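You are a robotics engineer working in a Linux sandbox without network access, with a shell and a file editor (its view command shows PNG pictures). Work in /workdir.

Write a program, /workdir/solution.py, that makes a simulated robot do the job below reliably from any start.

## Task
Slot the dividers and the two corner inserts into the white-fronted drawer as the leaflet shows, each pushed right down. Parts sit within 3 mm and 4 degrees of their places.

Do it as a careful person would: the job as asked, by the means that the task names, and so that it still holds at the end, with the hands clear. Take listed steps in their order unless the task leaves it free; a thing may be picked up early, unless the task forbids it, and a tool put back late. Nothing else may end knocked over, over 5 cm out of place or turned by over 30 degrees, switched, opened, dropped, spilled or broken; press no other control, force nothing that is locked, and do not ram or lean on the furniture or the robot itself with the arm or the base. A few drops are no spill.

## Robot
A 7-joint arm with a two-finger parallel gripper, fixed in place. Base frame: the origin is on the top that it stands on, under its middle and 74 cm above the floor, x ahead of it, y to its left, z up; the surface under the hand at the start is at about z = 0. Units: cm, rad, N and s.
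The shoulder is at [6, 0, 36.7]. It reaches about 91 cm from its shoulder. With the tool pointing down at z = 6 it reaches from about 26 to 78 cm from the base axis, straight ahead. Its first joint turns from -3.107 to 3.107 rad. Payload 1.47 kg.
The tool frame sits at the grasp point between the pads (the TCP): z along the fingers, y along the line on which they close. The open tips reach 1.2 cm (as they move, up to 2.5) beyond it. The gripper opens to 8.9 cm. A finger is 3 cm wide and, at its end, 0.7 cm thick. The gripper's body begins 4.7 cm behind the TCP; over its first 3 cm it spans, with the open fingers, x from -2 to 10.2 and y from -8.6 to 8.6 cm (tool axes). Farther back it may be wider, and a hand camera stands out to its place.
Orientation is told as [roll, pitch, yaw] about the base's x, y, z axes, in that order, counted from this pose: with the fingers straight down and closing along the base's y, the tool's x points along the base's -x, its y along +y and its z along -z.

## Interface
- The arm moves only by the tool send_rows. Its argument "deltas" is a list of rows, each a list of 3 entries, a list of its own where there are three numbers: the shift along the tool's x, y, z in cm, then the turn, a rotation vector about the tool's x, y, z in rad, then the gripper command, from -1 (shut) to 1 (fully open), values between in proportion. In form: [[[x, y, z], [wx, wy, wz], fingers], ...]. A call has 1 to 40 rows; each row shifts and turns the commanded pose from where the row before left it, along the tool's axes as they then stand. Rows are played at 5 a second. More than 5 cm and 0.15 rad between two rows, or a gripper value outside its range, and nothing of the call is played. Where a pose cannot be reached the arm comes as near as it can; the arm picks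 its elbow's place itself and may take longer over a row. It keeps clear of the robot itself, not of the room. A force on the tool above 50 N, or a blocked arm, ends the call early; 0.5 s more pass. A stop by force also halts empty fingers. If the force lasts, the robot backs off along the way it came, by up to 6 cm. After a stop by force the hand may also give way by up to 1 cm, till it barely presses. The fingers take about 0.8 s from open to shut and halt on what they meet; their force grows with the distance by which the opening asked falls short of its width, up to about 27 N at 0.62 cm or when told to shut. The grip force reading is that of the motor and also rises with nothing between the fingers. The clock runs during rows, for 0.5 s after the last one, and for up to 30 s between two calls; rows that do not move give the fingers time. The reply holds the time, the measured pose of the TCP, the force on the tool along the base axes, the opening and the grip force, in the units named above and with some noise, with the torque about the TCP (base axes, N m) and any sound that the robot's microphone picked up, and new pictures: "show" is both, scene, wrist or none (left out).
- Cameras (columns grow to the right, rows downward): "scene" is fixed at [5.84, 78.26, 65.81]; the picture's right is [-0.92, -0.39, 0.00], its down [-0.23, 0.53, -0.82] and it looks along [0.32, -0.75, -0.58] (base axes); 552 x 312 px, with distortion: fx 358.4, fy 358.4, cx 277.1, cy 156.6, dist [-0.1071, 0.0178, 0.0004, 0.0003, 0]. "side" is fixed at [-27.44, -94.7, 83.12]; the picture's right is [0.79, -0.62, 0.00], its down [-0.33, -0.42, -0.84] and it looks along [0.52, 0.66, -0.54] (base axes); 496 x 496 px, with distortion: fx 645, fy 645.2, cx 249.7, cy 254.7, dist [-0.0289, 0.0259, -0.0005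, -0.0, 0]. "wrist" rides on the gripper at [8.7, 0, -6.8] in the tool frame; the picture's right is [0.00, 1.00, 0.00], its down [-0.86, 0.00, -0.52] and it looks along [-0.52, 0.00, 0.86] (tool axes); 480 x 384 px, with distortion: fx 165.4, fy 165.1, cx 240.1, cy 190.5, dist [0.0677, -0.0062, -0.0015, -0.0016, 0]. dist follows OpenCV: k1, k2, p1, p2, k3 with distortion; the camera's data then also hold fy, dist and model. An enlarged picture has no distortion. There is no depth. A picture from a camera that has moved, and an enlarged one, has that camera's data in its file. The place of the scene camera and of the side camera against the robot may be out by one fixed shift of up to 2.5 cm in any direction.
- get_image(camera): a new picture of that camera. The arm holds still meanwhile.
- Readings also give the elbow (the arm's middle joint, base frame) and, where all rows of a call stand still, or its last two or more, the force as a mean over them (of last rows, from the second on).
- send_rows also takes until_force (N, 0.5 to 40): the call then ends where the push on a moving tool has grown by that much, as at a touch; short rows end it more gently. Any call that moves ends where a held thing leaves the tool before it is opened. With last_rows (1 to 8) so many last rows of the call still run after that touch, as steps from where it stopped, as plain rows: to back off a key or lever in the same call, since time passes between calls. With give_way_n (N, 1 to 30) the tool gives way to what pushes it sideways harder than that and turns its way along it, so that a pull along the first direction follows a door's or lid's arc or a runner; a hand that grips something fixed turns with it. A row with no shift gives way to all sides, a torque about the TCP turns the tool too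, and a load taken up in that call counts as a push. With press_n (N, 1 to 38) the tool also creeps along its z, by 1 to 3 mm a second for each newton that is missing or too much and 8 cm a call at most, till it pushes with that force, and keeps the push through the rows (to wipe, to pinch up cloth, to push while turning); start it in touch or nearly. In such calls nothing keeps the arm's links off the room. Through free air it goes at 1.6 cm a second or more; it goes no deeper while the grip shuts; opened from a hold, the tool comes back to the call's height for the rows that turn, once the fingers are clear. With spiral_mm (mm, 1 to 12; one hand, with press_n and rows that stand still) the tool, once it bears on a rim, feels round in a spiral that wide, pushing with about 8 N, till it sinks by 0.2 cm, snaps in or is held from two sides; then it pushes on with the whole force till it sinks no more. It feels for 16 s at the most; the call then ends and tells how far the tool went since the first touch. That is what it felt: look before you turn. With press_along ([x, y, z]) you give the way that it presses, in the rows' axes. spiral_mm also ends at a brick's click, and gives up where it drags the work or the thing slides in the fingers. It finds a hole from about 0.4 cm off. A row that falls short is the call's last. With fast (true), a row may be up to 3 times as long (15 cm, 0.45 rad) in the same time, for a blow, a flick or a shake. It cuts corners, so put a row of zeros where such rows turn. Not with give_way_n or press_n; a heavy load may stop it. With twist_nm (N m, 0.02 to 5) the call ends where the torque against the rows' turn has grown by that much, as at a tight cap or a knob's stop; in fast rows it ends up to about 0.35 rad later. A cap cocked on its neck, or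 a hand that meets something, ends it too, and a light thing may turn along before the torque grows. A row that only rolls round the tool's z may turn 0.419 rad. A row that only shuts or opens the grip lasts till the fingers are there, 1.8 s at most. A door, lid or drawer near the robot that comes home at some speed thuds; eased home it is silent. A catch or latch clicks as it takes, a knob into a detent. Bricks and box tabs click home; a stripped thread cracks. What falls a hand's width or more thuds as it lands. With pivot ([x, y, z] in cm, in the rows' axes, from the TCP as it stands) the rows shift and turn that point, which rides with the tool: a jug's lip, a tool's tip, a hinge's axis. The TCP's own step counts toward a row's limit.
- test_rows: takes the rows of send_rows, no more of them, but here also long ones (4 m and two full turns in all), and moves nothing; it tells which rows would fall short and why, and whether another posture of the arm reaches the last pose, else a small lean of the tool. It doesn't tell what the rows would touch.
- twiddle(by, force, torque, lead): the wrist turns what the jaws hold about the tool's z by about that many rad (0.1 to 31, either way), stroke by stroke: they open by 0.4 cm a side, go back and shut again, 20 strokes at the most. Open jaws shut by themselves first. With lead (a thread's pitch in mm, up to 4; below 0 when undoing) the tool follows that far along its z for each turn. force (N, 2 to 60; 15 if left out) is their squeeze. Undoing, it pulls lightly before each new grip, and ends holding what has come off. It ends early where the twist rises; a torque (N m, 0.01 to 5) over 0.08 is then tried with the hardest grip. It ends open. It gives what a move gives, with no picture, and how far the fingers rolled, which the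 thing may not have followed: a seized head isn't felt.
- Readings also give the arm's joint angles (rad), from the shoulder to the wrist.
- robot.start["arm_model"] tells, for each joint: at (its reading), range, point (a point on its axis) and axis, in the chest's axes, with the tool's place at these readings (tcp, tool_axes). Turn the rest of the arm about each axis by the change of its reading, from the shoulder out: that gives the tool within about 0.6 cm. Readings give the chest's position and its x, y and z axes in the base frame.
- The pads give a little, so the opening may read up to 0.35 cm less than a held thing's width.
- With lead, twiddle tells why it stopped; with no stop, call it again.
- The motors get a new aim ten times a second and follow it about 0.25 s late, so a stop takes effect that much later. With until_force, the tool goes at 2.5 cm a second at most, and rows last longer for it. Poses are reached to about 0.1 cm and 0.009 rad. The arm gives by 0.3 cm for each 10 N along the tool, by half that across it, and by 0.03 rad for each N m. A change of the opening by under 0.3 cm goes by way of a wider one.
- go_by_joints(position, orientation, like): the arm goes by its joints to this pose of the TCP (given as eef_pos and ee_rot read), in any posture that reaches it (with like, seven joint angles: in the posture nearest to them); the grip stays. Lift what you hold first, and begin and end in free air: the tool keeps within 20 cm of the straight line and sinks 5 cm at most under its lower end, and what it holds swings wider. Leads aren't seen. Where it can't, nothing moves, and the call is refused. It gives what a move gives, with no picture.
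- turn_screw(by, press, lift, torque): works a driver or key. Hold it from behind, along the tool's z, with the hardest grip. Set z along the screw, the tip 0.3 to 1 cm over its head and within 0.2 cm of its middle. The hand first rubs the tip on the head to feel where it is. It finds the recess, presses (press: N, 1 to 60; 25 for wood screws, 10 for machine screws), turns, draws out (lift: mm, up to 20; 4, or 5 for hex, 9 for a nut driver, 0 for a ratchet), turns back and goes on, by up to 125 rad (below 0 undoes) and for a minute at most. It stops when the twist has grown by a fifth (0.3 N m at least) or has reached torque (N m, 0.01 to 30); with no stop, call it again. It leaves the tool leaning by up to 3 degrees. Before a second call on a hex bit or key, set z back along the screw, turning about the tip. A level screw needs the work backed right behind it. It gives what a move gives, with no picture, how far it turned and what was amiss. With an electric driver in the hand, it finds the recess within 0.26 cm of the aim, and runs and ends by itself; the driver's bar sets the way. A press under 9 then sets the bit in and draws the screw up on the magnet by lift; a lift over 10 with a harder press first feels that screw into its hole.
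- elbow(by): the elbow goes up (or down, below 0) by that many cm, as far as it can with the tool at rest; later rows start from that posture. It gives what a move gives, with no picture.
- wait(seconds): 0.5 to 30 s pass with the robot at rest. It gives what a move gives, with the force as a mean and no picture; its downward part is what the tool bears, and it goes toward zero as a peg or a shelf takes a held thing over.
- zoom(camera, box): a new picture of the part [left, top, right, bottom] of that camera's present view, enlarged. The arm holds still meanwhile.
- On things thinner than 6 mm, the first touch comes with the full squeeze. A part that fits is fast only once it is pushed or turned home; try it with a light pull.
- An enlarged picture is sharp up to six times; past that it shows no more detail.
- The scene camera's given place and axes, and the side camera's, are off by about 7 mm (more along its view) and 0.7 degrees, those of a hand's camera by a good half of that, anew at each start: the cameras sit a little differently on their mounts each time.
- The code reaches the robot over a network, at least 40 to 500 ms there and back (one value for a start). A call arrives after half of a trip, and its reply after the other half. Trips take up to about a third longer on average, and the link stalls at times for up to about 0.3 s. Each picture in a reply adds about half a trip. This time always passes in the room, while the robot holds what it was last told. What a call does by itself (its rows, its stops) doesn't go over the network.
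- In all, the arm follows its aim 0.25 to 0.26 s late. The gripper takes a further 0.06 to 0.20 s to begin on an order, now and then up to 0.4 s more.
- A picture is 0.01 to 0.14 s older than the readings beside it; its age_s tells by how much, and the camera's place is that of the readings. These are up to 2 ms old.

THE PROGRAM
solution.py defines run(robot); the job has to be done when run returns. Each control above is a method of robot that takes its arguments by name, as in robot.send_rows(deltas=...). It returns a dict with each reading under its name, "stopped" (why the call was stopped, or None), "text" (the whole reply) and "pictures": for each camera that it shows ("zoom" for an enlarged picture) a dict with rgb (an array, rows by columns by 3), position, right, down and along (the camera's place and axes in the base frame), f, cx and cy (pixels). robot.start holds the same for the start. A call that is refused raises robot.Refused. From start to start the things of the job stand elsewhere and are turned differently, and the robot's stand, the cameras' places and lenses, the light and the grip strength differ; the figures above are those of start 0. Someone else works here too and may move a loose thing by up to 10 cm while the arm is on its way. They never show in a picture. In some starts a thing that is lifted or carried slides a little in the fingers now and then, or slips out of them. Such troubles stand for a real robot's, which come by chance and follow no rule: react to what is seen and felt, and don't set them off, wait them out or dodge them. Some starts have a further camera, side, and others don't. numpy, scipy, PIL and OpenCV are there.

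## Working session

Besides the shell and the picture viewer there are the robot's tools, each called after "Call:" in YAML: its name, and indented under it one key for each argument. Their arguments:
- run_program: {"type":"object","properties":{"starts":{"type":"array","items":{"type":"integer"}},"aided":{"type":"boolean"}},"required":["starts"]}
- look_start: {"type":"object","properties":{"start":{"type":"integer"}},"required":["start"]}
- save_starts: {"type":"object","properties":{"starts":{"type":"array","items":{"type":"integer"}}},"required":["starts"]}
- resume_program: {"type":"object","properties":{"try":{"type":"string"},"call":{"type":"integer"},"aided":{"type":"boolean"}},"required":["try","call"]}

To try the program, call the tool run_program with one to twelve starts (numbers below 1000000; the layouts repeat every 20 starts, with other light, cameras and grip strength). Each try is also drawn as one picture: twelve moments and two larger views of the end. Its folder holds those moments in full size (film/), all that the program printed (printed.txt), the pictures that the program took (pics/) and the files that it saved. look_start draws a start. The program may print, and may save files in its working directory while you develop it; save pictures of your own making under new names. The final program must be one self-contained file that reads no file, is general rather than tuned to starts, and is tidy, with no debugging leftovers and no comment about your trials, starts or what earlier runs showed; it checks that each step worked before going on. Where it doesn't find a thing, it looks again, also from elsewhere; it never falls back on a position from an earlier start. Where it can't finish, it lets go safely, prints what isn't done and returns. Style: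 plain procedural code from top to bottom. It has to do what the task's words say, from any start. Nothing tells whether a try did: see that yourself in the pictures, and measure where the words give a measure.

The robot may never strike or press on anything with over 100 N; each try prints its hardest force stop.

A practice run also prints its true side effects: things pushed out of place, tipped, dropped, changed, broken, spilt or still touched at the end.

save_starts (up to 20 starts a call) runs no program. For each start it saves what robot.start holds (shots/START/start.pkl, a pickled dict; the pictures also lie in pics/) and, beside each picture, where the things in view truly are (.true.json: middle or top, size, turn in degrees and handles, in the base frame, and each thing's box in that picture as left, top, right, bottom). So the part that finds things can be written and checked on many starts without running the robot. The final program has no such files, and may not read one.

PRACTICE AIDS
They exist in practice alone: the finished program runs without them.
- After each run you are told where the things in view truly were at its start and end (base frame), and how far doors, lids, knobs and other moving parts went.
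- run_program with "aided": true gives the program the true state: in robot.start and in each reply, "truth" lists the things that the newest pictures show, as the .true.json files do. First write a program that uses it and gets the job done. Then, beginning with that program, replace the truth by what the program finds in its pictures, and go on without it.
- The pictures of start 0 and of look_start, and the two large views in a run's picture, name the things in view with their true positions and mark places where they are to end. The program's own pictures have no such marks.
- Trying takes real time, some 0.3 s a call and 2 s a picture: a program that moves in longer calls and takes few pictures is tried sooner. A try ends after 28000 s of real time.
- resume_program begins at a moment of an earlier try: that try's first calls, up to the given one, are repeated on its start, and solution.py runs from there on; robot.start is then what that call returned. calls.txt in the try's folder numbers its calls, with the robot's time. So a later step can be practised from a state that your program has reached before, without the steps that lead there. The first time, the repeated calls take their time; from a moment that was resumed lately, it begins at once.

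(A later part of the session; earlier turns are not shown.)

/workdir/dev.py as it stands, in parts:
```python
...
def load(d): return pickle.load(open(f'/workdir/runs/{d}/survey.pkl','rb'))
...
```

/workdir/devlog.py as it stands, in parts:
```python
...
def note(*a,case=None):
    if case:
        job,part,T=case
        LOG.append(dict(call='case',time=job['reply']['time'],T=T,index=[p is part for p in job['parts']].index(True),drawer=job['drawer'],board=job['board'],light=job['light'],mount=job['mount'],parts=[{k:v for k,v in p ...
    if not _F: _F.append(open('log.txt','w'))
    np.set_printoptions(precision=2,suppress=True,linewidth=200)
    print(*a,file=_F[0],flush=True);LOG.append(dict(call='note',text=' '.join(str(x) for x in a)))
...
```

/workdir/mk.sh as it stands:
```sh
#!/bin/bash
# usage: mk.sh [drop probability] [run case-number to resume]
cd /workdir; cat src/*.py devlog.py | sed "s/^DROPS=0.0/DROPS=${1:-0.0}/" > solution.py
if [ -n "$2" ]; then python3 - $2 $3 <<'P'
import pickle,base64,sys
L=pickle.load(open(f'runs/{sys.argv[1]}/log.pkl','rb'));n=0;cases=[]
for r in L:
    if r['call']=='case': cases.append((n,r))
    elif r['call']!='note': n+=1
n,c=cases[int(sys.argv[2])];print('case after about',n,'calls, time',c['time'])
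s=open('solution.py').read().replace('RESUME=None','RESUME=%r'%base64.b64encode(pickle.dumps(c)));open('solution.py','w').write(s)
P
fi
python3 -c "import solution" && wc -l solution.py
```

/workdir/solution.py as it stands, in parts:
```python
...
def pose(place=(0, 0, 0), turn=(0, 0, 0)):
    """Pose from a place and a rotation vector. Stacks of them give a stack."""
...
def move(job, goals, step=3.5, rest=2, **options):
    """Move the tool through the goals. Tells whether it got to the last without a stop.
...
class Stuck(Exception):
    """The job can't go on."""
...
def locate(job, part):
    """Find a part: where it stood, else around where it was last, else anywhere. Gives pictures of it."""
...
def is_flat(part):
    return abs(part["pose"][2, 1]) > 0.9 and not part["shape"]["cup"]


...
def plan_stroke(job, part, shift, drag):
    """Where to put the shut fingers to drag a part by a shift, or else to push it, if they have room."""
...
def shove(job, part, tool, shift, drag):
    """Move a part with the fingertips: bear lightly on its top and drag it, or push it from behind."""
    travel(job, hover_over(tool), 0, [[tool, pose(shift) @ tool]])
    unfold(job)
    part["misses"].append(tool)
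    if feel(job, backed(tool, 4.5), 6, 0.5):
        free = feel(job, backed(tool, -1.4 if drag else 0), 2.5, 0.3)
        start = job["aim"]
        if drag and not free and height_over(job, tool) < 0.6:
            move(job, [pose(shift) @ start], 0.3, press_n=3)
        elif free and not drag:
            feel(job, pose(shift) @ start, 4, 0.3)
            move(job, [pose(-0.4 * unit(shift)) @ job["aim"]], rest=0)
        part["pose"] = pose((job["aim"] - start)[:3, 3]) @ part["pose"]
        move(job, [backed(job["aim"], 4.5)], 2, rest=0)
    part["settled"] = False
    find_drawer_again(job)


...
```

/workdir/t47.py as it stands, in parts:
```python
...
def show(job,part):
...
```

```bash
cd /workdir && cat > t60.py <<'E'
from t47 import *
job,Ts=pickle.load(open('c133.pkl','rb'));part=job['parts'][0]
for T in Ts:
    part['pose']=T;part['settled']=False;show(job,part);sys.stdout.flush()
E
OMP_NUM_THREADS=1 timeout 560 python3 t60.py
```

```text
== lengthwise [33.6 12.6  2. ] [ -1.   0. 105.] places [6, 4, 10] 3.5
  twin False
  shove {'tool': (array([31.6, 14.9,  5.5]), array([-180.,    0.,  180.])), 'shift': array([-0.001,  4.   ,  0.   ]), 'drag': True}
  time 5.3
== lengthwise [33.6 12.6  2. ] [-180.    0. -105.] places [6, 4, 10] 3.4
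  twin False
  shove {'tool': (array([32.8, 14.9,  5.5]), array([  0.,   0., 180.])), 'shift': array([-0.001,  4.   ,  0.   ]), 'drag': True}
  time 5.1
== lengthwise [33.7 13.6  2.3] [-180.    0.  -91.] places [6, 4, 10] 2.9
  twin False
  shove {'tool': (array([34.9, 13.1,  5.1]), array([  0.,   0., 180.])), 'shift': array([5.   , 0.001, 0.   ]), 'drag': True}
  time 7.6
== lengthwise [34.7 13.6  2.3] [ 0.  0. 91.] places [6, 4, 10] 3.6
  twin False
  shove {'tool': (array([35.1, 13.5,  5.1]), array([  0.,   0., 180.])), 'shift': array([3.   , 0.001, 0.   ]), 'drag': True}
  time 5.2
== lengthwise [35.9 13.6  2.3] [ 0.  0. 91.] places [6, 4, 10] 3.0
  twin False
  shove {'tool': (array([35.9, 13.1,  5.1]), array([-180.,    0.,  180.])), 'shift': array([2., 0., 0.]), 'drag': True}
  time 3.8
== lengthwise [38.1 13.4  2.2] [-180.   -0. -111.] places [6, 6, 10] 2.7
  twin False
  shove {'tool': (array([39.3, 15.5,  5.9]), array([-180.,    0.,  180.])), 'shift': array([2., 0., 0.]), 'drag': True}
  time 3.8
== lengthwise [39.7 13.4  2.2] [-180.    0. -111.] places [6, 4, 10] 3.1
  grasp [-10.4  -1.   -0.3] 5.5 7.3 slant 0.0 yaw -180.0 -> end [37.5  7.7  8.2] [-180.    0.  -90.] slant 21.0 cost 0.11
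  time 3.7
== lengthwise [39.7 13.3  3.7] [   0.    0. -180.] places [6, 4, 10] 2.9
  grasp [ 0.1 -0.  -2.7] 0.6 3.4 slant 0.0 yaw 0.0 -> end [33.5 17.   3.8] [  0.   0. 129.] slant 51.0 cost 0.23
  time 3.2
== lengthwise [33.7 16.5  2.3] [-179.   -0.  -90.] places [6, 4, 10] 3.4
  grasp [-0.4 -1.8 -0. ] 5.5 7.3 slant 0.0 yaw -179.0 -> end [37.5  7.7  8.2] [  0.   0. -90.] slant 0.0 cost 0.13
  time 4.0
== lengthwise [33.5 16.6  2.3] [-179.   -0.  -90.] places [6, 4, 10] 2.8
  grasp [ 1.5 -1.7 -0. ] 5.5 7.3 slant 0.0 yaw 1.0 -> end [37.5  7.7  8.2] [-180.    0.  -90.] slant 0.0 cost 0.14
  time 3.2
== lengthwise [34.4 16.7  2.3] [-179.    0.  -91.] places [6, 4, 10] 3.2
  grasp [ 0.2 -1.8 -0. ] 5.5 7.3 slant 1.0 yaw -179.0 -> end [37.5  7.7  8.2] [-180.    0.  -90.] slant 0.0 cost 0.12
  time 4.3
== lengthwise [37.4  7.8  8.3] [-180.   -0.  -90.] places [6, 4, 10] 2.5
  grasp [-0.3 -0.7  3. ] 0.6 3.4 slant 62.0 yaw 180.0 -> end [33.5 14.8  3.6] [0. 0. 0.] slant 0.0 cost 0.27
  time 2.9
```

```bash
cd /workdir && python3 - <<'E'
import glob,re,numpy as np
for f in sorted(glob.glob('runs/0[123]*/log.txt')):
    L=open(f).read().split('\n')
    for k,l in enumerate(L):
        if 'SHOVE' in l:
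            at=lambda m:np.array(re.search(r'at \[(.*?)\]',m).group(1).split(),float)
            b=[m for m in L[:k] if 'search' in m][-1];a=[m for m in L[k:] if 'search' in m];s=[m for m in L[k:k+4] if 'shoved' in m]
            if a: print(f[5:-8],re.sub(' +',' ',l)[7:],'| moved',(at(a[0])-at(b)).round(1),b.split()[-1],re.sub(' +',' ',s[0])[7:] if s else '')
E
```

```text
018_start24 drag [35.17 15.15 8.96] 0.0 [6.2 0. 0. ] | moved [0.2 0.1 0. ] 245.4  [ 6.3 -0. 0. ] [-2.1, 0.5, 3.5]
018_start24 drag [33.46 14.78 8.92] 0.0 [6.2 0. 0. ] | moved [ 1.1  0.1 -0.1] 535.1  [ 6.32 -0.05 -0. ] [-0.6, 0.6, 2.1]
018_start24 drag [35.42 14.79 8.86] 0.0 [6.2 0. 0. ] | moved [ 1.4 -0.8  1.5] 684.2  [ 6.23 0.07 -0.77] [-1.1, 0.7, 2.6]
018_start24 drag [36.17 13.3 10.4 ] 0.0 [3.2 0. 0. ] | moved [0. 0. 0.] 896.0  [ 3.27 -0.03 -0.01] [0.5, 0.0, 1.2]
018_start24 drag [36.49 12.75 10.4 ] 0.0 [6.2 0. 0. ] | moved [0.1 0.  0. ] 975.8  [ 6.29 -0.01 -0.02] [0.1, 0.4, 0.2]
018_start24 drag [35.46 13.62 10.42] 0.0 [-0. 6.2 0. ] | moved [-0.2  0.2 -1.9] 1114.5  [ 0.05 6.25 -1.56] [0.1, -0.7, 0.6]
018_start24 drag [36.56 12.89 10.39] 0.0 [4.7 0. 0. ] | moved [-0.1  0.   0. ] 1334.3  [ 4.71 -0.05 -0.02] [0.0, -0.6, 0.2]
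018_start24 drag [35.34 13.72 10.42] 0.0 [-0. 3.2 0. ] | moved [ 0.   0.2 -1.4] 1471.7  [-0.03 3.25 -0.99] [0.2, 0.4, -0.2]
018_start24 drag [37.95 14.79 6.62] 0.0 [4.7 0. 0. ] | moved [ 0.1 -0.5  1.4] 1564.3  [0. 0. 0.] [-0.2, -0.3, 0.1]
018_start24 drag [35.68 12.66 10.44] 0.0 [-0. 7.7 0. ] | moved [-0.1  0.5 -1.4] 1645.1  [ 0. 7.66 -1.83] [0.4, -0.6, 0.6]
018_start24 drag [35.43 13.65 10.36] 0.0 [-0. 9.2 0. ] | moved [-0.1  0.4 -1.4] 1808.8  [-0.03 9.12 -2.55] [0.3, -0.7, -0.2]
018_start24 drag [36.24 13.25 10.39] 0.0 [3.2 0. 0. ] | moved [-0.2  0.   0. ] 1949.7  [ 3.24 0.03 -0. ] [-1.5, 1.1, 2.8]
018_start24 drag [35.17 13.35 10.37] 0.0 [-0. 6.2 0. ] | moved [0.1 0.3 0.1] 2037.8  [ 0.02 6.21 -1.49] [0.5, 0.4, 0.2]
018_start24 drag [35.1 12.63 10.42] 0.0 [-0. 3.2 0. ] | moved [-0.1  0.5 -1.4] 2188.8  [ 0.04 3.28 -0.67] [-0.1, 1.6, 0.1]
018_start24 drag [34.08 15.29 9.02] 0.0 [4.7 0. 0. ] | moved [ 1.4 -0.5  1.4] 2272.9  [ 4.73 -0.02 -0.04] [-1.6, 1.1, 3.6]
018_start24 drag [36.77 13.09 10.4 ] 0.0 [-0. 10.7 0. ] | moved [ 0.   0.5 -1.4] 2353.2  [-0. 10.85 -2.71] [-0.5, -1.2, -0.3]
018_start24 drag [36.88 13. 10.42] 0.0 [-0. 4.7 0. ] | moved [-0.1  0.5 -1.4] 2480.7  [-0.03 4.72 -1.17] [0.4, -0.6, -0.7]
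018_start24 push [23.25 15.09 7.84] 0.0 [3.2 0. 0. ] | moved [ 2.7 -0.2  0.6] 2563.7  [2.8 0. 0. ] [-0.7, -0.1, 0.3]
018_start24 push [53.62 13.56 9.84] 1.0 [-3.2 -0. 0. ] | moved [-0.1  0.2 -0.7] 3168.3  [-2.8 -0. 0. ] [0.6, 0.1, -0.3]
018_start24 drag [39.64 12.58 10.4 ] 0.0 [-0. 7.7 0. ] | moved [ 0.   0.3 -1.4] 3754.7  [ 0.06 7.69 -1.66] [0.5, -0.1, 0.2]
018_start24 drag [39.58 13.29 10.41] 0.0 [-0. 10.7 0. ] | moved [-0.1  0.5 -1.4] 3948.7  [-0. 10.83 -2.71] [-0.2, -0.4, -0.5]
019_start24 tip [34.57 14.75 8.86] 0.0 [-0. 4. 0.] | moved [ 0.   2.8 -1.8] 245.6  [ 0.08 4.09 -1.4 ] [-0.2, -0.4, 0.7]
019_start24 push [20.26 17.45 4.57] 0.0 [7.7 0. 0. ] | moved [ 7.3 -0.8 -0.1] 337.0 
021_start24 tip [33.29 14.75 8.86] 0.0 [-0. 4. 0.] | moved [ 0.   2.8 -1.8] 246.1  [ 0.03 4.05 -1.39] [-0.4, 0.5, -0.3]
021_start24 push [20.28 17.21 4.4 ] 0.0 [7.7 0. 0. ] | moved [ 7.2 -0.7 -0.1] 334.5  [7.3 0. 0. ] [-0.5, 0.9, -1.1]
022_start39 push [33.36 7.33 4.46] 0.0 [0. 3.2 0. ] | moved [ 0.2 -0.1 -0.3] 312.5  [0. 0.29 0. ] [0.2, -0.1, 0.4]
022_start39 push [18.88 12.55 4.11] 0.0 [ 4.7 -0. 0. ] | moved [ 3.8 -0.1  0. ] 399.1  [ 4.3 -0. 0. ] [-0.3, -0.8, 0.0]
022_start41 push [18.99 7.17 4.18] 0.0 [ 9.2 -0. 0. ] | moved [0. 0. 0.] 230.8  [0. 0. 0.] [0.2, 1.1, 0.1]
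022_start41 push [18.61 7.18 4.15] 0.0 [ 4.7 -0. 0. ] | moved [0. 0. 0.] 303.3 
022_start41 push [18.88 7.19 3.87] 0.0 [ 4.7 -0. 0. ] | moved [0.  0.1 0. ] 375.8 
022_start41 push [19.01 7.24 4. ] 0.0 [ 4.7 -0. 0. ] | moved [ 0.  -0.1  0. ] 445.2 
022_start41 push [18.85 7.38 4.05] 0.0 [ 6.2 -0. 0. ] | moved [0. 0. 0.] 514.5  [0. 0. 0.] [0.4, 0.0, -0.1]
022_start41 push [18.85 7.36 3.9 ] 0.0 [ 4.7 -0. 0. ] | moved [0. 0. 0.] 593.0  [0. 0. 0.] [0.4, -0.5, 0.7]
022_start41 push [18.6 7.17 3.93] 0.0 [ 4.7 -0. 0. ] | moved [0. 0. 0.] 668.3  [0. 0. 0.] [0.4, -0.4, -0.3]
022_start41 push [18.64 7.19 4.05] 0.0 [ 4.7 -0. 0. ] | moved [0. 0. 0.] 749.2 
022_start41 push [18.59 7.35 4.02] 2.0 [ 4.7 -0. 0. ] | moved [0.  0.  0.1] 827.6 
022_start41 push [18.92 6.94 3.68] 9.0 [ 4.7 -0. 0. ] | moved [ 0.   0.  -0.1] 903.2 
024_start54 push [ 27.06 -33.8 3.47] 11.0 [13.7 0.03 0. ] | moved [0. 0. 0.] 999.2  [0. 0. 0.] [0.3, 1.0, -0.3]
024_start54 push [ 27.02 -33.7 3.55] 2.0 [13.7 0.03 0. ] | moved [0. 0. 0.] 1077.8  [0. 0. 0.] [0.3, -0.2, 0.1]
024_start54 push [ 40.22 -33.6 3.53] 4.0 [-13.7 -0.03 0. ] | moved [-13.3   0.2   0.1] 1147.0  [-13.3 -0.03 0. ] [0.0, -0.1, 0.8]
024_start57 push [ 53.92 -37.34 4.09] 13.0 [-6.2 -0. 0. ] | moved [-2.1  0.6 -0.1] 684.6  [-2.65 -0. 0. ] [0.6, -0.3, 0.3]
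024_start57 push [ 51.11 -32.93 4.43] 8.0 [-9.2 -0. 0. ] | moved [-0.9  0.   0. ] 776.8  [-0.86 -0. 0. ] [0.4, -0.5, -0.3]
024_start57 push [ 49.59 -28.88 3.69] 0.0 [-0.16 -3.2 0. ] | moved [-0.3 -0.9  0.2] 863.1  [-0.14 -2.8 0. ] [0.5, 0.0, 0.4]
024_start57 push [ 50.78 -35.65 3.67] 5.0 [-3.18 0.37 0. ] | moved [-1.5  0.5 -0.1] 955.3  [-1.15 0.13 0. ] [0.0, 0.3, 0.1]
024_start57 push [ 49.43 -32.82 3.46] 0.0 [-6.2 -0. 0. ] | moved [-0.7  0.1  0.1] 1045.0  [-0.32 -0. 0. ] [-0.8, -0.3, 0.0]
024_start57 push [ 16.86 -26.24 3.44] 0.0 [ 0. -9.2 0. ] | moved [0. 0. 0.] 1133.0 
024_start57 push [ 16.9 -26.63 3.47] 5.0 [ 0. -7.7 0. ] | moved [ 0.   0.  -0.1] 1208.3 
024_start57 push [ 16.17 -26.9 3.46] 16.0 [ 0. -9.2 0. ] | moved [0. 0. 0.] 1294.2 
025_start57 drag [ 36.54 -33.73 4.88] 0.0 [ 0. -2. 0.] | moved [ 0.  -0.4  0.1] 707.5  [-0.06 -2.06 0.08] [0.7, 2.1, 3.0]
025_start57 drag [ 36.51 -34.05 5. ] 0.0 [-9.5 -0. 0. ] | moved [-8.   0.4 -0.1] 805.3  [-9.57 0.07 -0.03] [0.2, -0.3, 1.1]
025_start57 drag [ 27.96 -33.62 4.9 ] 0.0 [-2. 0. 0.] | moved [-1.3  0.   0. ] 909.5  [-1.88 0.05 -0.07] [1.8, 1.6, 4.0]
026_start61 drag [34.52 0.27 8.85] 0.0 [-0. 4. 0.] | moved [ 0.   3.4 -1.7] 640.2  [ 0.01 4.08 -0.78] [-0.2, 0.6, -0.2]
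026_start61 drag [34.11 4.38 5.44] 0.0 [-0. 4. 0.] | moved [ 0.   0.  -0.4] 740.0  [ 0.07 3.95 -0.63] [-0.6, -3.2, 3.5]
026_start61 drag [35.23 4.48 4.76] 0.0 [ 5. -0. 0.] | moved [ 4.5 -0.4  0.3] 836.5  [ 4.92 0.03 -0.01] [-2.1, 0.2, 5.0]
026_start61 drag [37.42 4.46 5.36] 0.0 [2. 0. 0.] | moved [ 1.7 -0.2  0. ] 931.3  [ 2.13 -0.03 0.01] [0.5, -0.2, 1.5]
026_start63 drag [ 34.15 -35.94 5.06] 0.0 [3. 0. 0.] | moved [1.9 0.  0. ] 487.8  [ 2.91 0.08 -0.02] [-0.3, -0.1, 1.8]
026_start63 drag [ 36.26 -36.77 5.06] 0.0 [-0. 2. 0.] | moved [ 0.1  1.8 -0.1] 566.4  [ 0.01 1.97 -0. ] [0.6, -1.6, 2.0]
026_start63 drag [ 36.94 -36.26 5.73] 0.0 [-0.12 -2. 0. ] | moved [-0.1 -1.6  0.1] 644.8  [-0.13 -2.06 -0.16] [0.4, -0.1, 1.7]
026_start63 drag [ 34.03 -36.44 5.05] 0.0 [-0. 2. 0.] | moved [0.  0.5 0. ] 729.0  [ 0. 2.04 -0. ] [-0.1, -1.7, 2.1]
026_start63 push [ 37.54 -45.74 4.47] 7.0 [5.7 0.01 0. ] | moved [5.2 0.  0. ] 1540.5  [5.3 0.01 0. ] [-0.1, -0.2, 0.2]
026_start63 push [ 56.24 -45.37 2.69] 0.0 [-2.7 -0. 0. ] | moved [-2.  0.  0.] 1628.0  [-2.3 -0. 0. ] [-0.8, -0.1, 0.2]
026_start63 push [ 40.61 -46.57 4.47] 12.0 [2.7 0. 0. ] | moved [2.1 0.1 0. ] 1726.2  [2.3 0. 0. ] [1.0, 0.5, 0.5]
026_start63 push [ 56.19 -47.57 2.66] 3.0 [-3.7 0. 0. ] | moved [-3.1 -0.1  0. ] 1814.5  [-3.3 0. 0. ] [0.7, 0.4, 0.2]
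026_start63 push [ 40.02 -46.53 5.63] 0.0 [3.7 0. 0. ] | moved [3.2 0.  0. ] 1914.5  [3.3 0. 0. ] [-0.7, 0.4, -0.6]
026_start63 push [ 56.26 -46.99 2.75] 0.0 [-2.7 -0. 0. ] | moved [-2.3  0.   0. ] 2056.3  [-2.3 -0. 0. ] [-0.1, -1.0, 0.2]
026_start63 push [ 40.55 -45.58 4.49] 0.0 [2.7 0. 0. ] | moved [2.1 0.  0. ] 2153.2  [2.3 0. 0. ] [-0.3, -0.7, -0.1]
026_start63 push [ 56.14 -45.55 2.73] 0.0 [-3.7 0. 0. ] | moved [-3.2  0.   0. ] 2246.2  [-3.3 0. 0. ] [-0.4, 0.3, 0.3]
026_start63 push [ 39.42 -45.69 4.53] 0.0 [3.7 0. 0. ] | moved [ 3.   0.  -0.1] 2341.9  [3.3 0. 0. ] [0.3, -0.7, -0.5]
026_start63 push [ 56.16 -44.97 2.68] 3.0 [-3.7 -0. 0. ] | moved [-2.9  0.   0. ] 2486.7  [-3.3 -0. 0. ] [-0.3, -0.5, 0.2]
026_start63 push [ 39.49 -45.89 4.61] 11.0 [2.7 0. 0. ] | moved [2.1 0.  0. ] 2581.3  [2.3 0. 0. ] [-0.7, 0.1, -0.8]
026_start63 push [ 55.17 -45.46 2.66] 0.0 [-2.7 -0. 0. ] | moved [-2.1  0.   0. ] 2664.1  [-2.3 -0. 0. ] [-0.5, 0.0, -0.5]
026_start63 push [ 39.39 -45.67 4.5 ] 0.0 [ 3.7 -0. 0. ] | moved [ 2.9  0.  -0.1] 2757.3  [ 3.3 -0. 0. ] [-0.6, -0.1, 0.4]
026_start65 drag [ 30.11 -51.51 4.99] 0.0 [0. 2. 0.] | moved [-0.1  0.9  0.1] 705.4  [0. 1.97 0.01] [-0.9, -1.7, 3.8]
027_start63 push [ 35.64 -48.52 3.63] 15.0 [2.7 0. 0. ] | moved [-5.7 17.6 -2. ] 1551.5  [2.3 0. 0. ] [-0.2, -0.5, 0.6]
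```

```bash
cd /workdir && ./mk.sh && python3 - <<'E'
s=open('solution.py').read()
a='move(job, [pose(shift) @ start], 0.3, press_n=3)'
assert s.count(a)==1
s=s.replace(a,'move(job, [pose(shift) @ start], job["st"], press_n=job["pn"])')
s+='''

_fit=fit_part
def fit_part(job,part):
    if sum(p["fitted"] for p in job["parts"])<2: return _fit(job,part)
    job.update(pn=3,st=0.3)
    for _ in range(4):
        locate(job,part)
        if is_flat(part): break
        shove(job,part,**plan_stroke(job,part,-4*Y,True));part["misses"].clear()
    for pn,st,sh in ((3,.3,4*X),(6,.3,-4*X),(9,.3,4*X),(3,.15,-4*X),(6,.3,4*X),(6,.3,-4*X),(3,.3,-3*Y),(6,.3,3*Y),(6,.3,-3*Y),(9,.3,3*Y),(6,.3,3*Y),(3,.3,3*Y)):
        locate(job,part);job.update(pn=pn,st=st);part["misses"].clear()
        o=plan_stroke(job,part,sh,True);note("  SHOVE TEST",pn,st)
        if o: shove(job,part,**o)
    locate(job,part)
    raise Stuck("test over")
'''
open('solution.py','w').write(s)
E
python3 -c "import solution"
```

```text
1849 solution.py
```

Call:
run_program:
  starts: [133,101]
  aided: true

```text
start 133: the program ran to its end; ended at 1483 s after 905 calls; force stops 0; side effects: none; picture: runs/036_start133/film.png
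truly, at the start (base frame, cm): lengthwise divider middle [33.5, 14.8, 3.7], turned 0.0 degrees; lengthwise divider middle [33.5, 20.0, 3.7], turned 0.0 degrees; lengthwise divider middle [33.5, 25.2, 3.7], turned 0.0 degrees; long cross divider middle [33.5, -30.8, 3.7], turned 0.0 degrees; medium cross divider middle [26.7, -36.0, 3.7], turned 0.0 degrees; medium cross divider middle [26.7, -41.2, 3.7], turned 0.0 degrees; short cross divider middle [44.0, -36.0, 3.7], turned 0.0 degrees; short cross divider middle [44.0, -41.2, 3.7], turned 0.0 degrees; corner insert middle [45.8, 32.2, 4.0], turned 48.0 degrees; corner insert middle [38.7, -49.2, 4.0], turned -44.0 degrees; maple drawer box middle [33.5, -8.0, 5.0], turned -90.0 degrees; drawer job board middle [33.5, -8.0, 1.0], turned -90.0 degrees; drawer leaflet middle [62.3, -7.5, 13.3], turned -89.0 degrees
truly, at the end (base frame, cm): lengthwise divider middle [34.3, -15.5, 4.5], turned 0.0 degrees; lengthwise divider middle [34.2, -8.0, 4.5], turned 0.0 degrees; lengthwise divider middle [33.7, 25.6, 3.6], turned 0.0 degrees; long cross divider middle [33.5, -30.8, 3.7], turned 0.0 degrees; medium cross divider middle [26.7, -36.0, 3.7], turned 0.0 degrees; medium cross divider middle [26.7, -41.2, 3.7], turned 0.0 degrees; short cross divider middle [44.0, -36.0, 3.7], turned 0.0 degrees; short cross divider middle [44.0, -41.2, 3.7], turned 0.0 degrees; corner insert middle [45.8, 32.2, 4.0], turned 48.0 degrees; corner insert middle [38.7, -49.2, 4.0], turned -44.0 degrees; maple drawer box middle [33.5, -8.0, 5.0], turned -90.0 degrees; drawer job board middle [33.5, -8.0, 1.0], turned -90.0 degrees; drawer leaflet middle [62.3, -7.5, 13.3], turned -89.0 degrees
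Stopped: test over. Not fitted: lengthwise, long, medium, medium, short, short, teal, white.

start 101: the program ran to its end; ended at 1237 s after 725 calls; force stops 0; side effects: none; picture: runs/036_start101/film.png
truly, at the start (base frame, cm): lengthwise divider middle [33.5, 4.8, 3.7], turned 0.0 degrees; lengthwise divider middle [33.5, 10.0, 3.7], turned 0.0 degrees; lengthwise divider middle [33.5, 15.2, 3.7], turned 0.0 degrees; long cross divider middle [33.5, -40.8, 3.7], turned 0.0 degrees; medium cross divider middle [26.7, -46.0, 3.7], turned 0.0 degrees; medium cross divider middle [26.7, -51.2, 3.7], turned 0.0 degrees; short cross divider middle [44.0, -46.0, 3.7], turned 0.0 degrees; short cross divider middle [44.0, -51.2, 3.7], turned 0.0 degrees; corner insert middle [47.0, 21.6, 4.0], turned -124.0 degrees; corner insert middle [35.6, -60.6, 4.0], turned 99.0 degrees; drawer leaflet middle [61.8, -18.0, 13.3], turned -90.0 degrees; maple drawer box middle [33.5, -18.0, 5.0], turned -90.0 degrees; drawer job board middle [33.5, -18.0, 1.0], turned -90.0 degrees
truly, at the end (base frame, cm): lengthwise divider middle [34.3, -25.5, 4.5], turned 0.0 degrees; lengthwise divider middle [34.2, -18.0, 4.5], turned 0.0 degrees; lengthwise divider middle [33.6, 15.6, 3.6], turned 0.0 degrees; long cross divider middle [33.5, -40.8, 3.7], turned 0.0 degrees; medium cross divider middle [26.7, -46.0, 3.7], turned 0.0 degrees; medium cross divider middle [26.7, -51.2, 3.7], turned 0.0 degrees; short cross divider middle [44.0, -46.0, 3.7], turned 0.0 degrees; short cross divider middle [44.0, -51.2, 3.7], turned 0.0 degrees; corner insert middle [47.0, 21.6, 4.0], turned -124.0 degrees; corner insert middle [35.6, -60.6, 4.0], turned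 99.0 degrees; maple drawer box middle [33.5, -18.0, 5.0], turned -90.0 degrees; drawer job board middle [33.5, -18.0, 1.0], turned -90.0 degrees; drawer leaflet middle [61.8, -18.0, 13.3], turned -90.0 degrees
Stopped: test over. Not fitted: lengthwise, long, medium, medium, short, short, teal, white.
```

```bash
cd /workdir && cp old/final034.py solution.py; for s in 133 101; do echo == $s; grep -E "search|SHOVE|shoved|Error|!" runs/036_start$s/log.txt | sed -E 's/ +/ /g; s/ err.*//; s/search [0-9]+ [0-9.]+ [0-9.]+//; s/SHOVE drag \[[^]]*\] 0.0//; s/shoved \[[^]]*\]/F/' | tr '\n' ' ' | sed 's/SHOVE TEST/\n/g'; echo; done
```

```text
== 133
  [-0. -4. -0.]  F [-1.0, 0.1, 0.3]  ! send_rows 211.1 [28.73, 23.62, 20.45] F [0.6, -0.2, 0.4] op 8.85 ["row 9 (row 9: the arm would meet the robot's body; short by 1.0 cm and 0.105 rad)"] []   at [33.5 25.2 3.7] ypr [0 0 0]   [-0. -4. -0.]  F [0.1, 0.9, -0.3]   at [33.5 25.3 3.8] ypr [-180 0 0]   [-0. -4. -0.]  F [-0.1, -0.6, -0.5]   at [33.5 25.6 3.7] ypr [ 0 0 -12]   at [33.5 25.6 3.8] ypr [ 0 0 -12]   [-0. -4. -0.]  F [-0.5, 0.4, -0.2]   at [33.5 24.8 3.7] ypr [ 0 0 14]  
 3 0.3   [4. 0. 0.]  F [-0.2, 0.3, 3.4]   at [33.6 24.8 3.7] ypr [-180 0 -12]  
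 6 0.3   [-4. -0. -0.]  F [2.0, -0.8, 6.3]   at [33.5 24.9 4.5] ypr [-180 0 -8]   at [33.6 24.8 3.8] ypr [180 0 -12]  
 9 0.3   [4. 0. 0.]  F [-2.3, -0.7, 7.9]   at [33.7 24.7 3.7] ypr [-180 0 -12]  
 3 0.15   [-4. -0. -0.]  F [-1.2, -0.6, 4.3]   at [33.5 24.8 3.8] ypr [-180 0 -12]  
 6 0.3   [4. 0. 0.]  F [-2.5, -0.6, 6.9]   at [33.7 24.8 3.7] ypr [-180 0 -12]  
 6 0.3   [-4. -0. -0.]  F [0.6, -0.9, 7.0]   at [33.6 24.8 3.7] ypr [-180 0 -12]  
 3 0.3   [-0. -3. -0.]  F [-0.3, 0.3, 0.6]   at [33.6 25.2 3.7] ypr [-180 0 0]  
 6 0.3   [0. 3. 0.]  F [-0.5, -0.1, 0.7]   at [33.7 25.6 3.7] ypr [ 0 0 -13]  
 6 0.3   [-0. -3. -0.]  F [-1.0, 0.3, -0.6]   at [33.6 24.7 3.7] ypr [-180 0 -11]  
 9 0.3   [0. 3. 0.]  F [-2.3, 1.3, 7.9]   at [33.7 25.6 3.7] ypr [ 0 0 -12]  
 6 0.3   [0. 3. 0.]  F [-0.5, -0.1, -0.1]   at [33.7 25.8 4.6] ypr [ 0 0 -14]   at [33.7 25.4 3.8] ypr [ 0 0 -18]   at [33.7 25.3 3.8] ypr [-180 0 18]   at [33.7 25.5 3.8] ypr [-180 0 14]  
 3 0.3   [0. 3. 0.]  F [0.9, 0.0, -0.9]  ! refused [24.67 25.5 20.5 ] [-0.11 -0.79 1.03 2.85 1.2 0.94 -1.58] [ 0.15 -0.09 0.97 2.4 1.7 -0.03 -1.47] it found no way there; nothing moved   at [33.7 25.6 3.8] ypr [-180 0 13] 
== 101
  [-0. -4. -0.]  F [-0.5, -0.7, -0.3]   at [33.5 14.8 3.7] ypr [180 0 -14]   [-0. -4. -0.]  F [0.4, 0.6, -1.0]   at [33.5 15.3 3.7] ypr [0 0 0]   at [33.5 15.3 3.8] ypr [0 0 1]   [-0. -4. -0.]  F [0.5, -1.3, 0.2]   at [33.5 15.6 3.7] ypr [ 0 0 -12]   [-0. -4. -0.]  F [0.3, 0.4, 1.2]   at [33.5 15.6 3.7] ypr [-180 0 13]  
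 3 0.3   [4. 0. 0.]  F [-0.8, 0.1, 3.2]   at [33.6 15.6 3.7] ypr [ 0 0 -12]  
 6 0.3   [-4. -0. -0.]  F [1.4, 1.1, 4.8]   at [33.5 15.6 3.7] ypr [-180 0 12]  
 9 0.3   [4. 0. 0.]  F [-2.0, -0.5, 7.7]   at [33.5 15.6 3.7] ypr [-180 0 12]  
 3 0.15   [-4. -0. -0.]  F [1.6, 1.1, 3.6]   at [33.5 15.6 3.8] ypr [ 0 0 -12]  
 6 0.3   [4. 0. 0.]  F [-2.1, 0.5, 7.2]   at [33.6 15.6 3.7] ypr [ 0 0 -12]  
 6 0.3   [-4. -0. -0.]  F [3.3, 1.5, 5.8]  ! refused [30.69 24.01 20.5 ] [-0.22 -0.75 1.26 2.78 0.85 0.63 0.3 ] [ 0.35 -0.64 0.56 2.76 1.33 0.21 -0.4 ] it found no way there; nothing moved   at [33.6 15.6 3.8] ypr [ 0 0 -12]  
 3 0.3   [-0. -3. -0.]  F [0.4, 0.3, 0.0]   at [33.6 14.7 3.8] ypr [ 0 0 12]  
 6 0.3   [0. 3. 0.]  F [0.3, 0.7, -1.0]   at [33.6 15.6 3.8] ypr [ 0 0 -12]  
 6 0.3   [-0. -3. -0.]  F [-1.3, 1.1, 0.1]   at [33.6 14.7 3.7] ypr [ 0 0 12]  
 9 0.3   [0. 3. 0.]  F [-1.2, -0.7, 2.9]   at [33.6 15.7 3.7] ypr [-180 0 11]  
 6 0.3   [0. 3. 0.]  F [0.1, 0.1, -0.3]   at [33.6 15.6 3.8] ypr [ 0 0 -13]  
 3 0.3   [0. 3. 0.]  F [0.6, -0.2, 0.2]   at [33.6 15.6 3.7] ypr [ 0 0 -12] 
```

```bash
cd /workdir && cmp solution.py old/final034.py && echo same && wc -l solution.py && grep -n "open(\|truth\|imwrite\|pickle\|\.save(" solution.py | head
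```

```text
same
1731 solution.py
```

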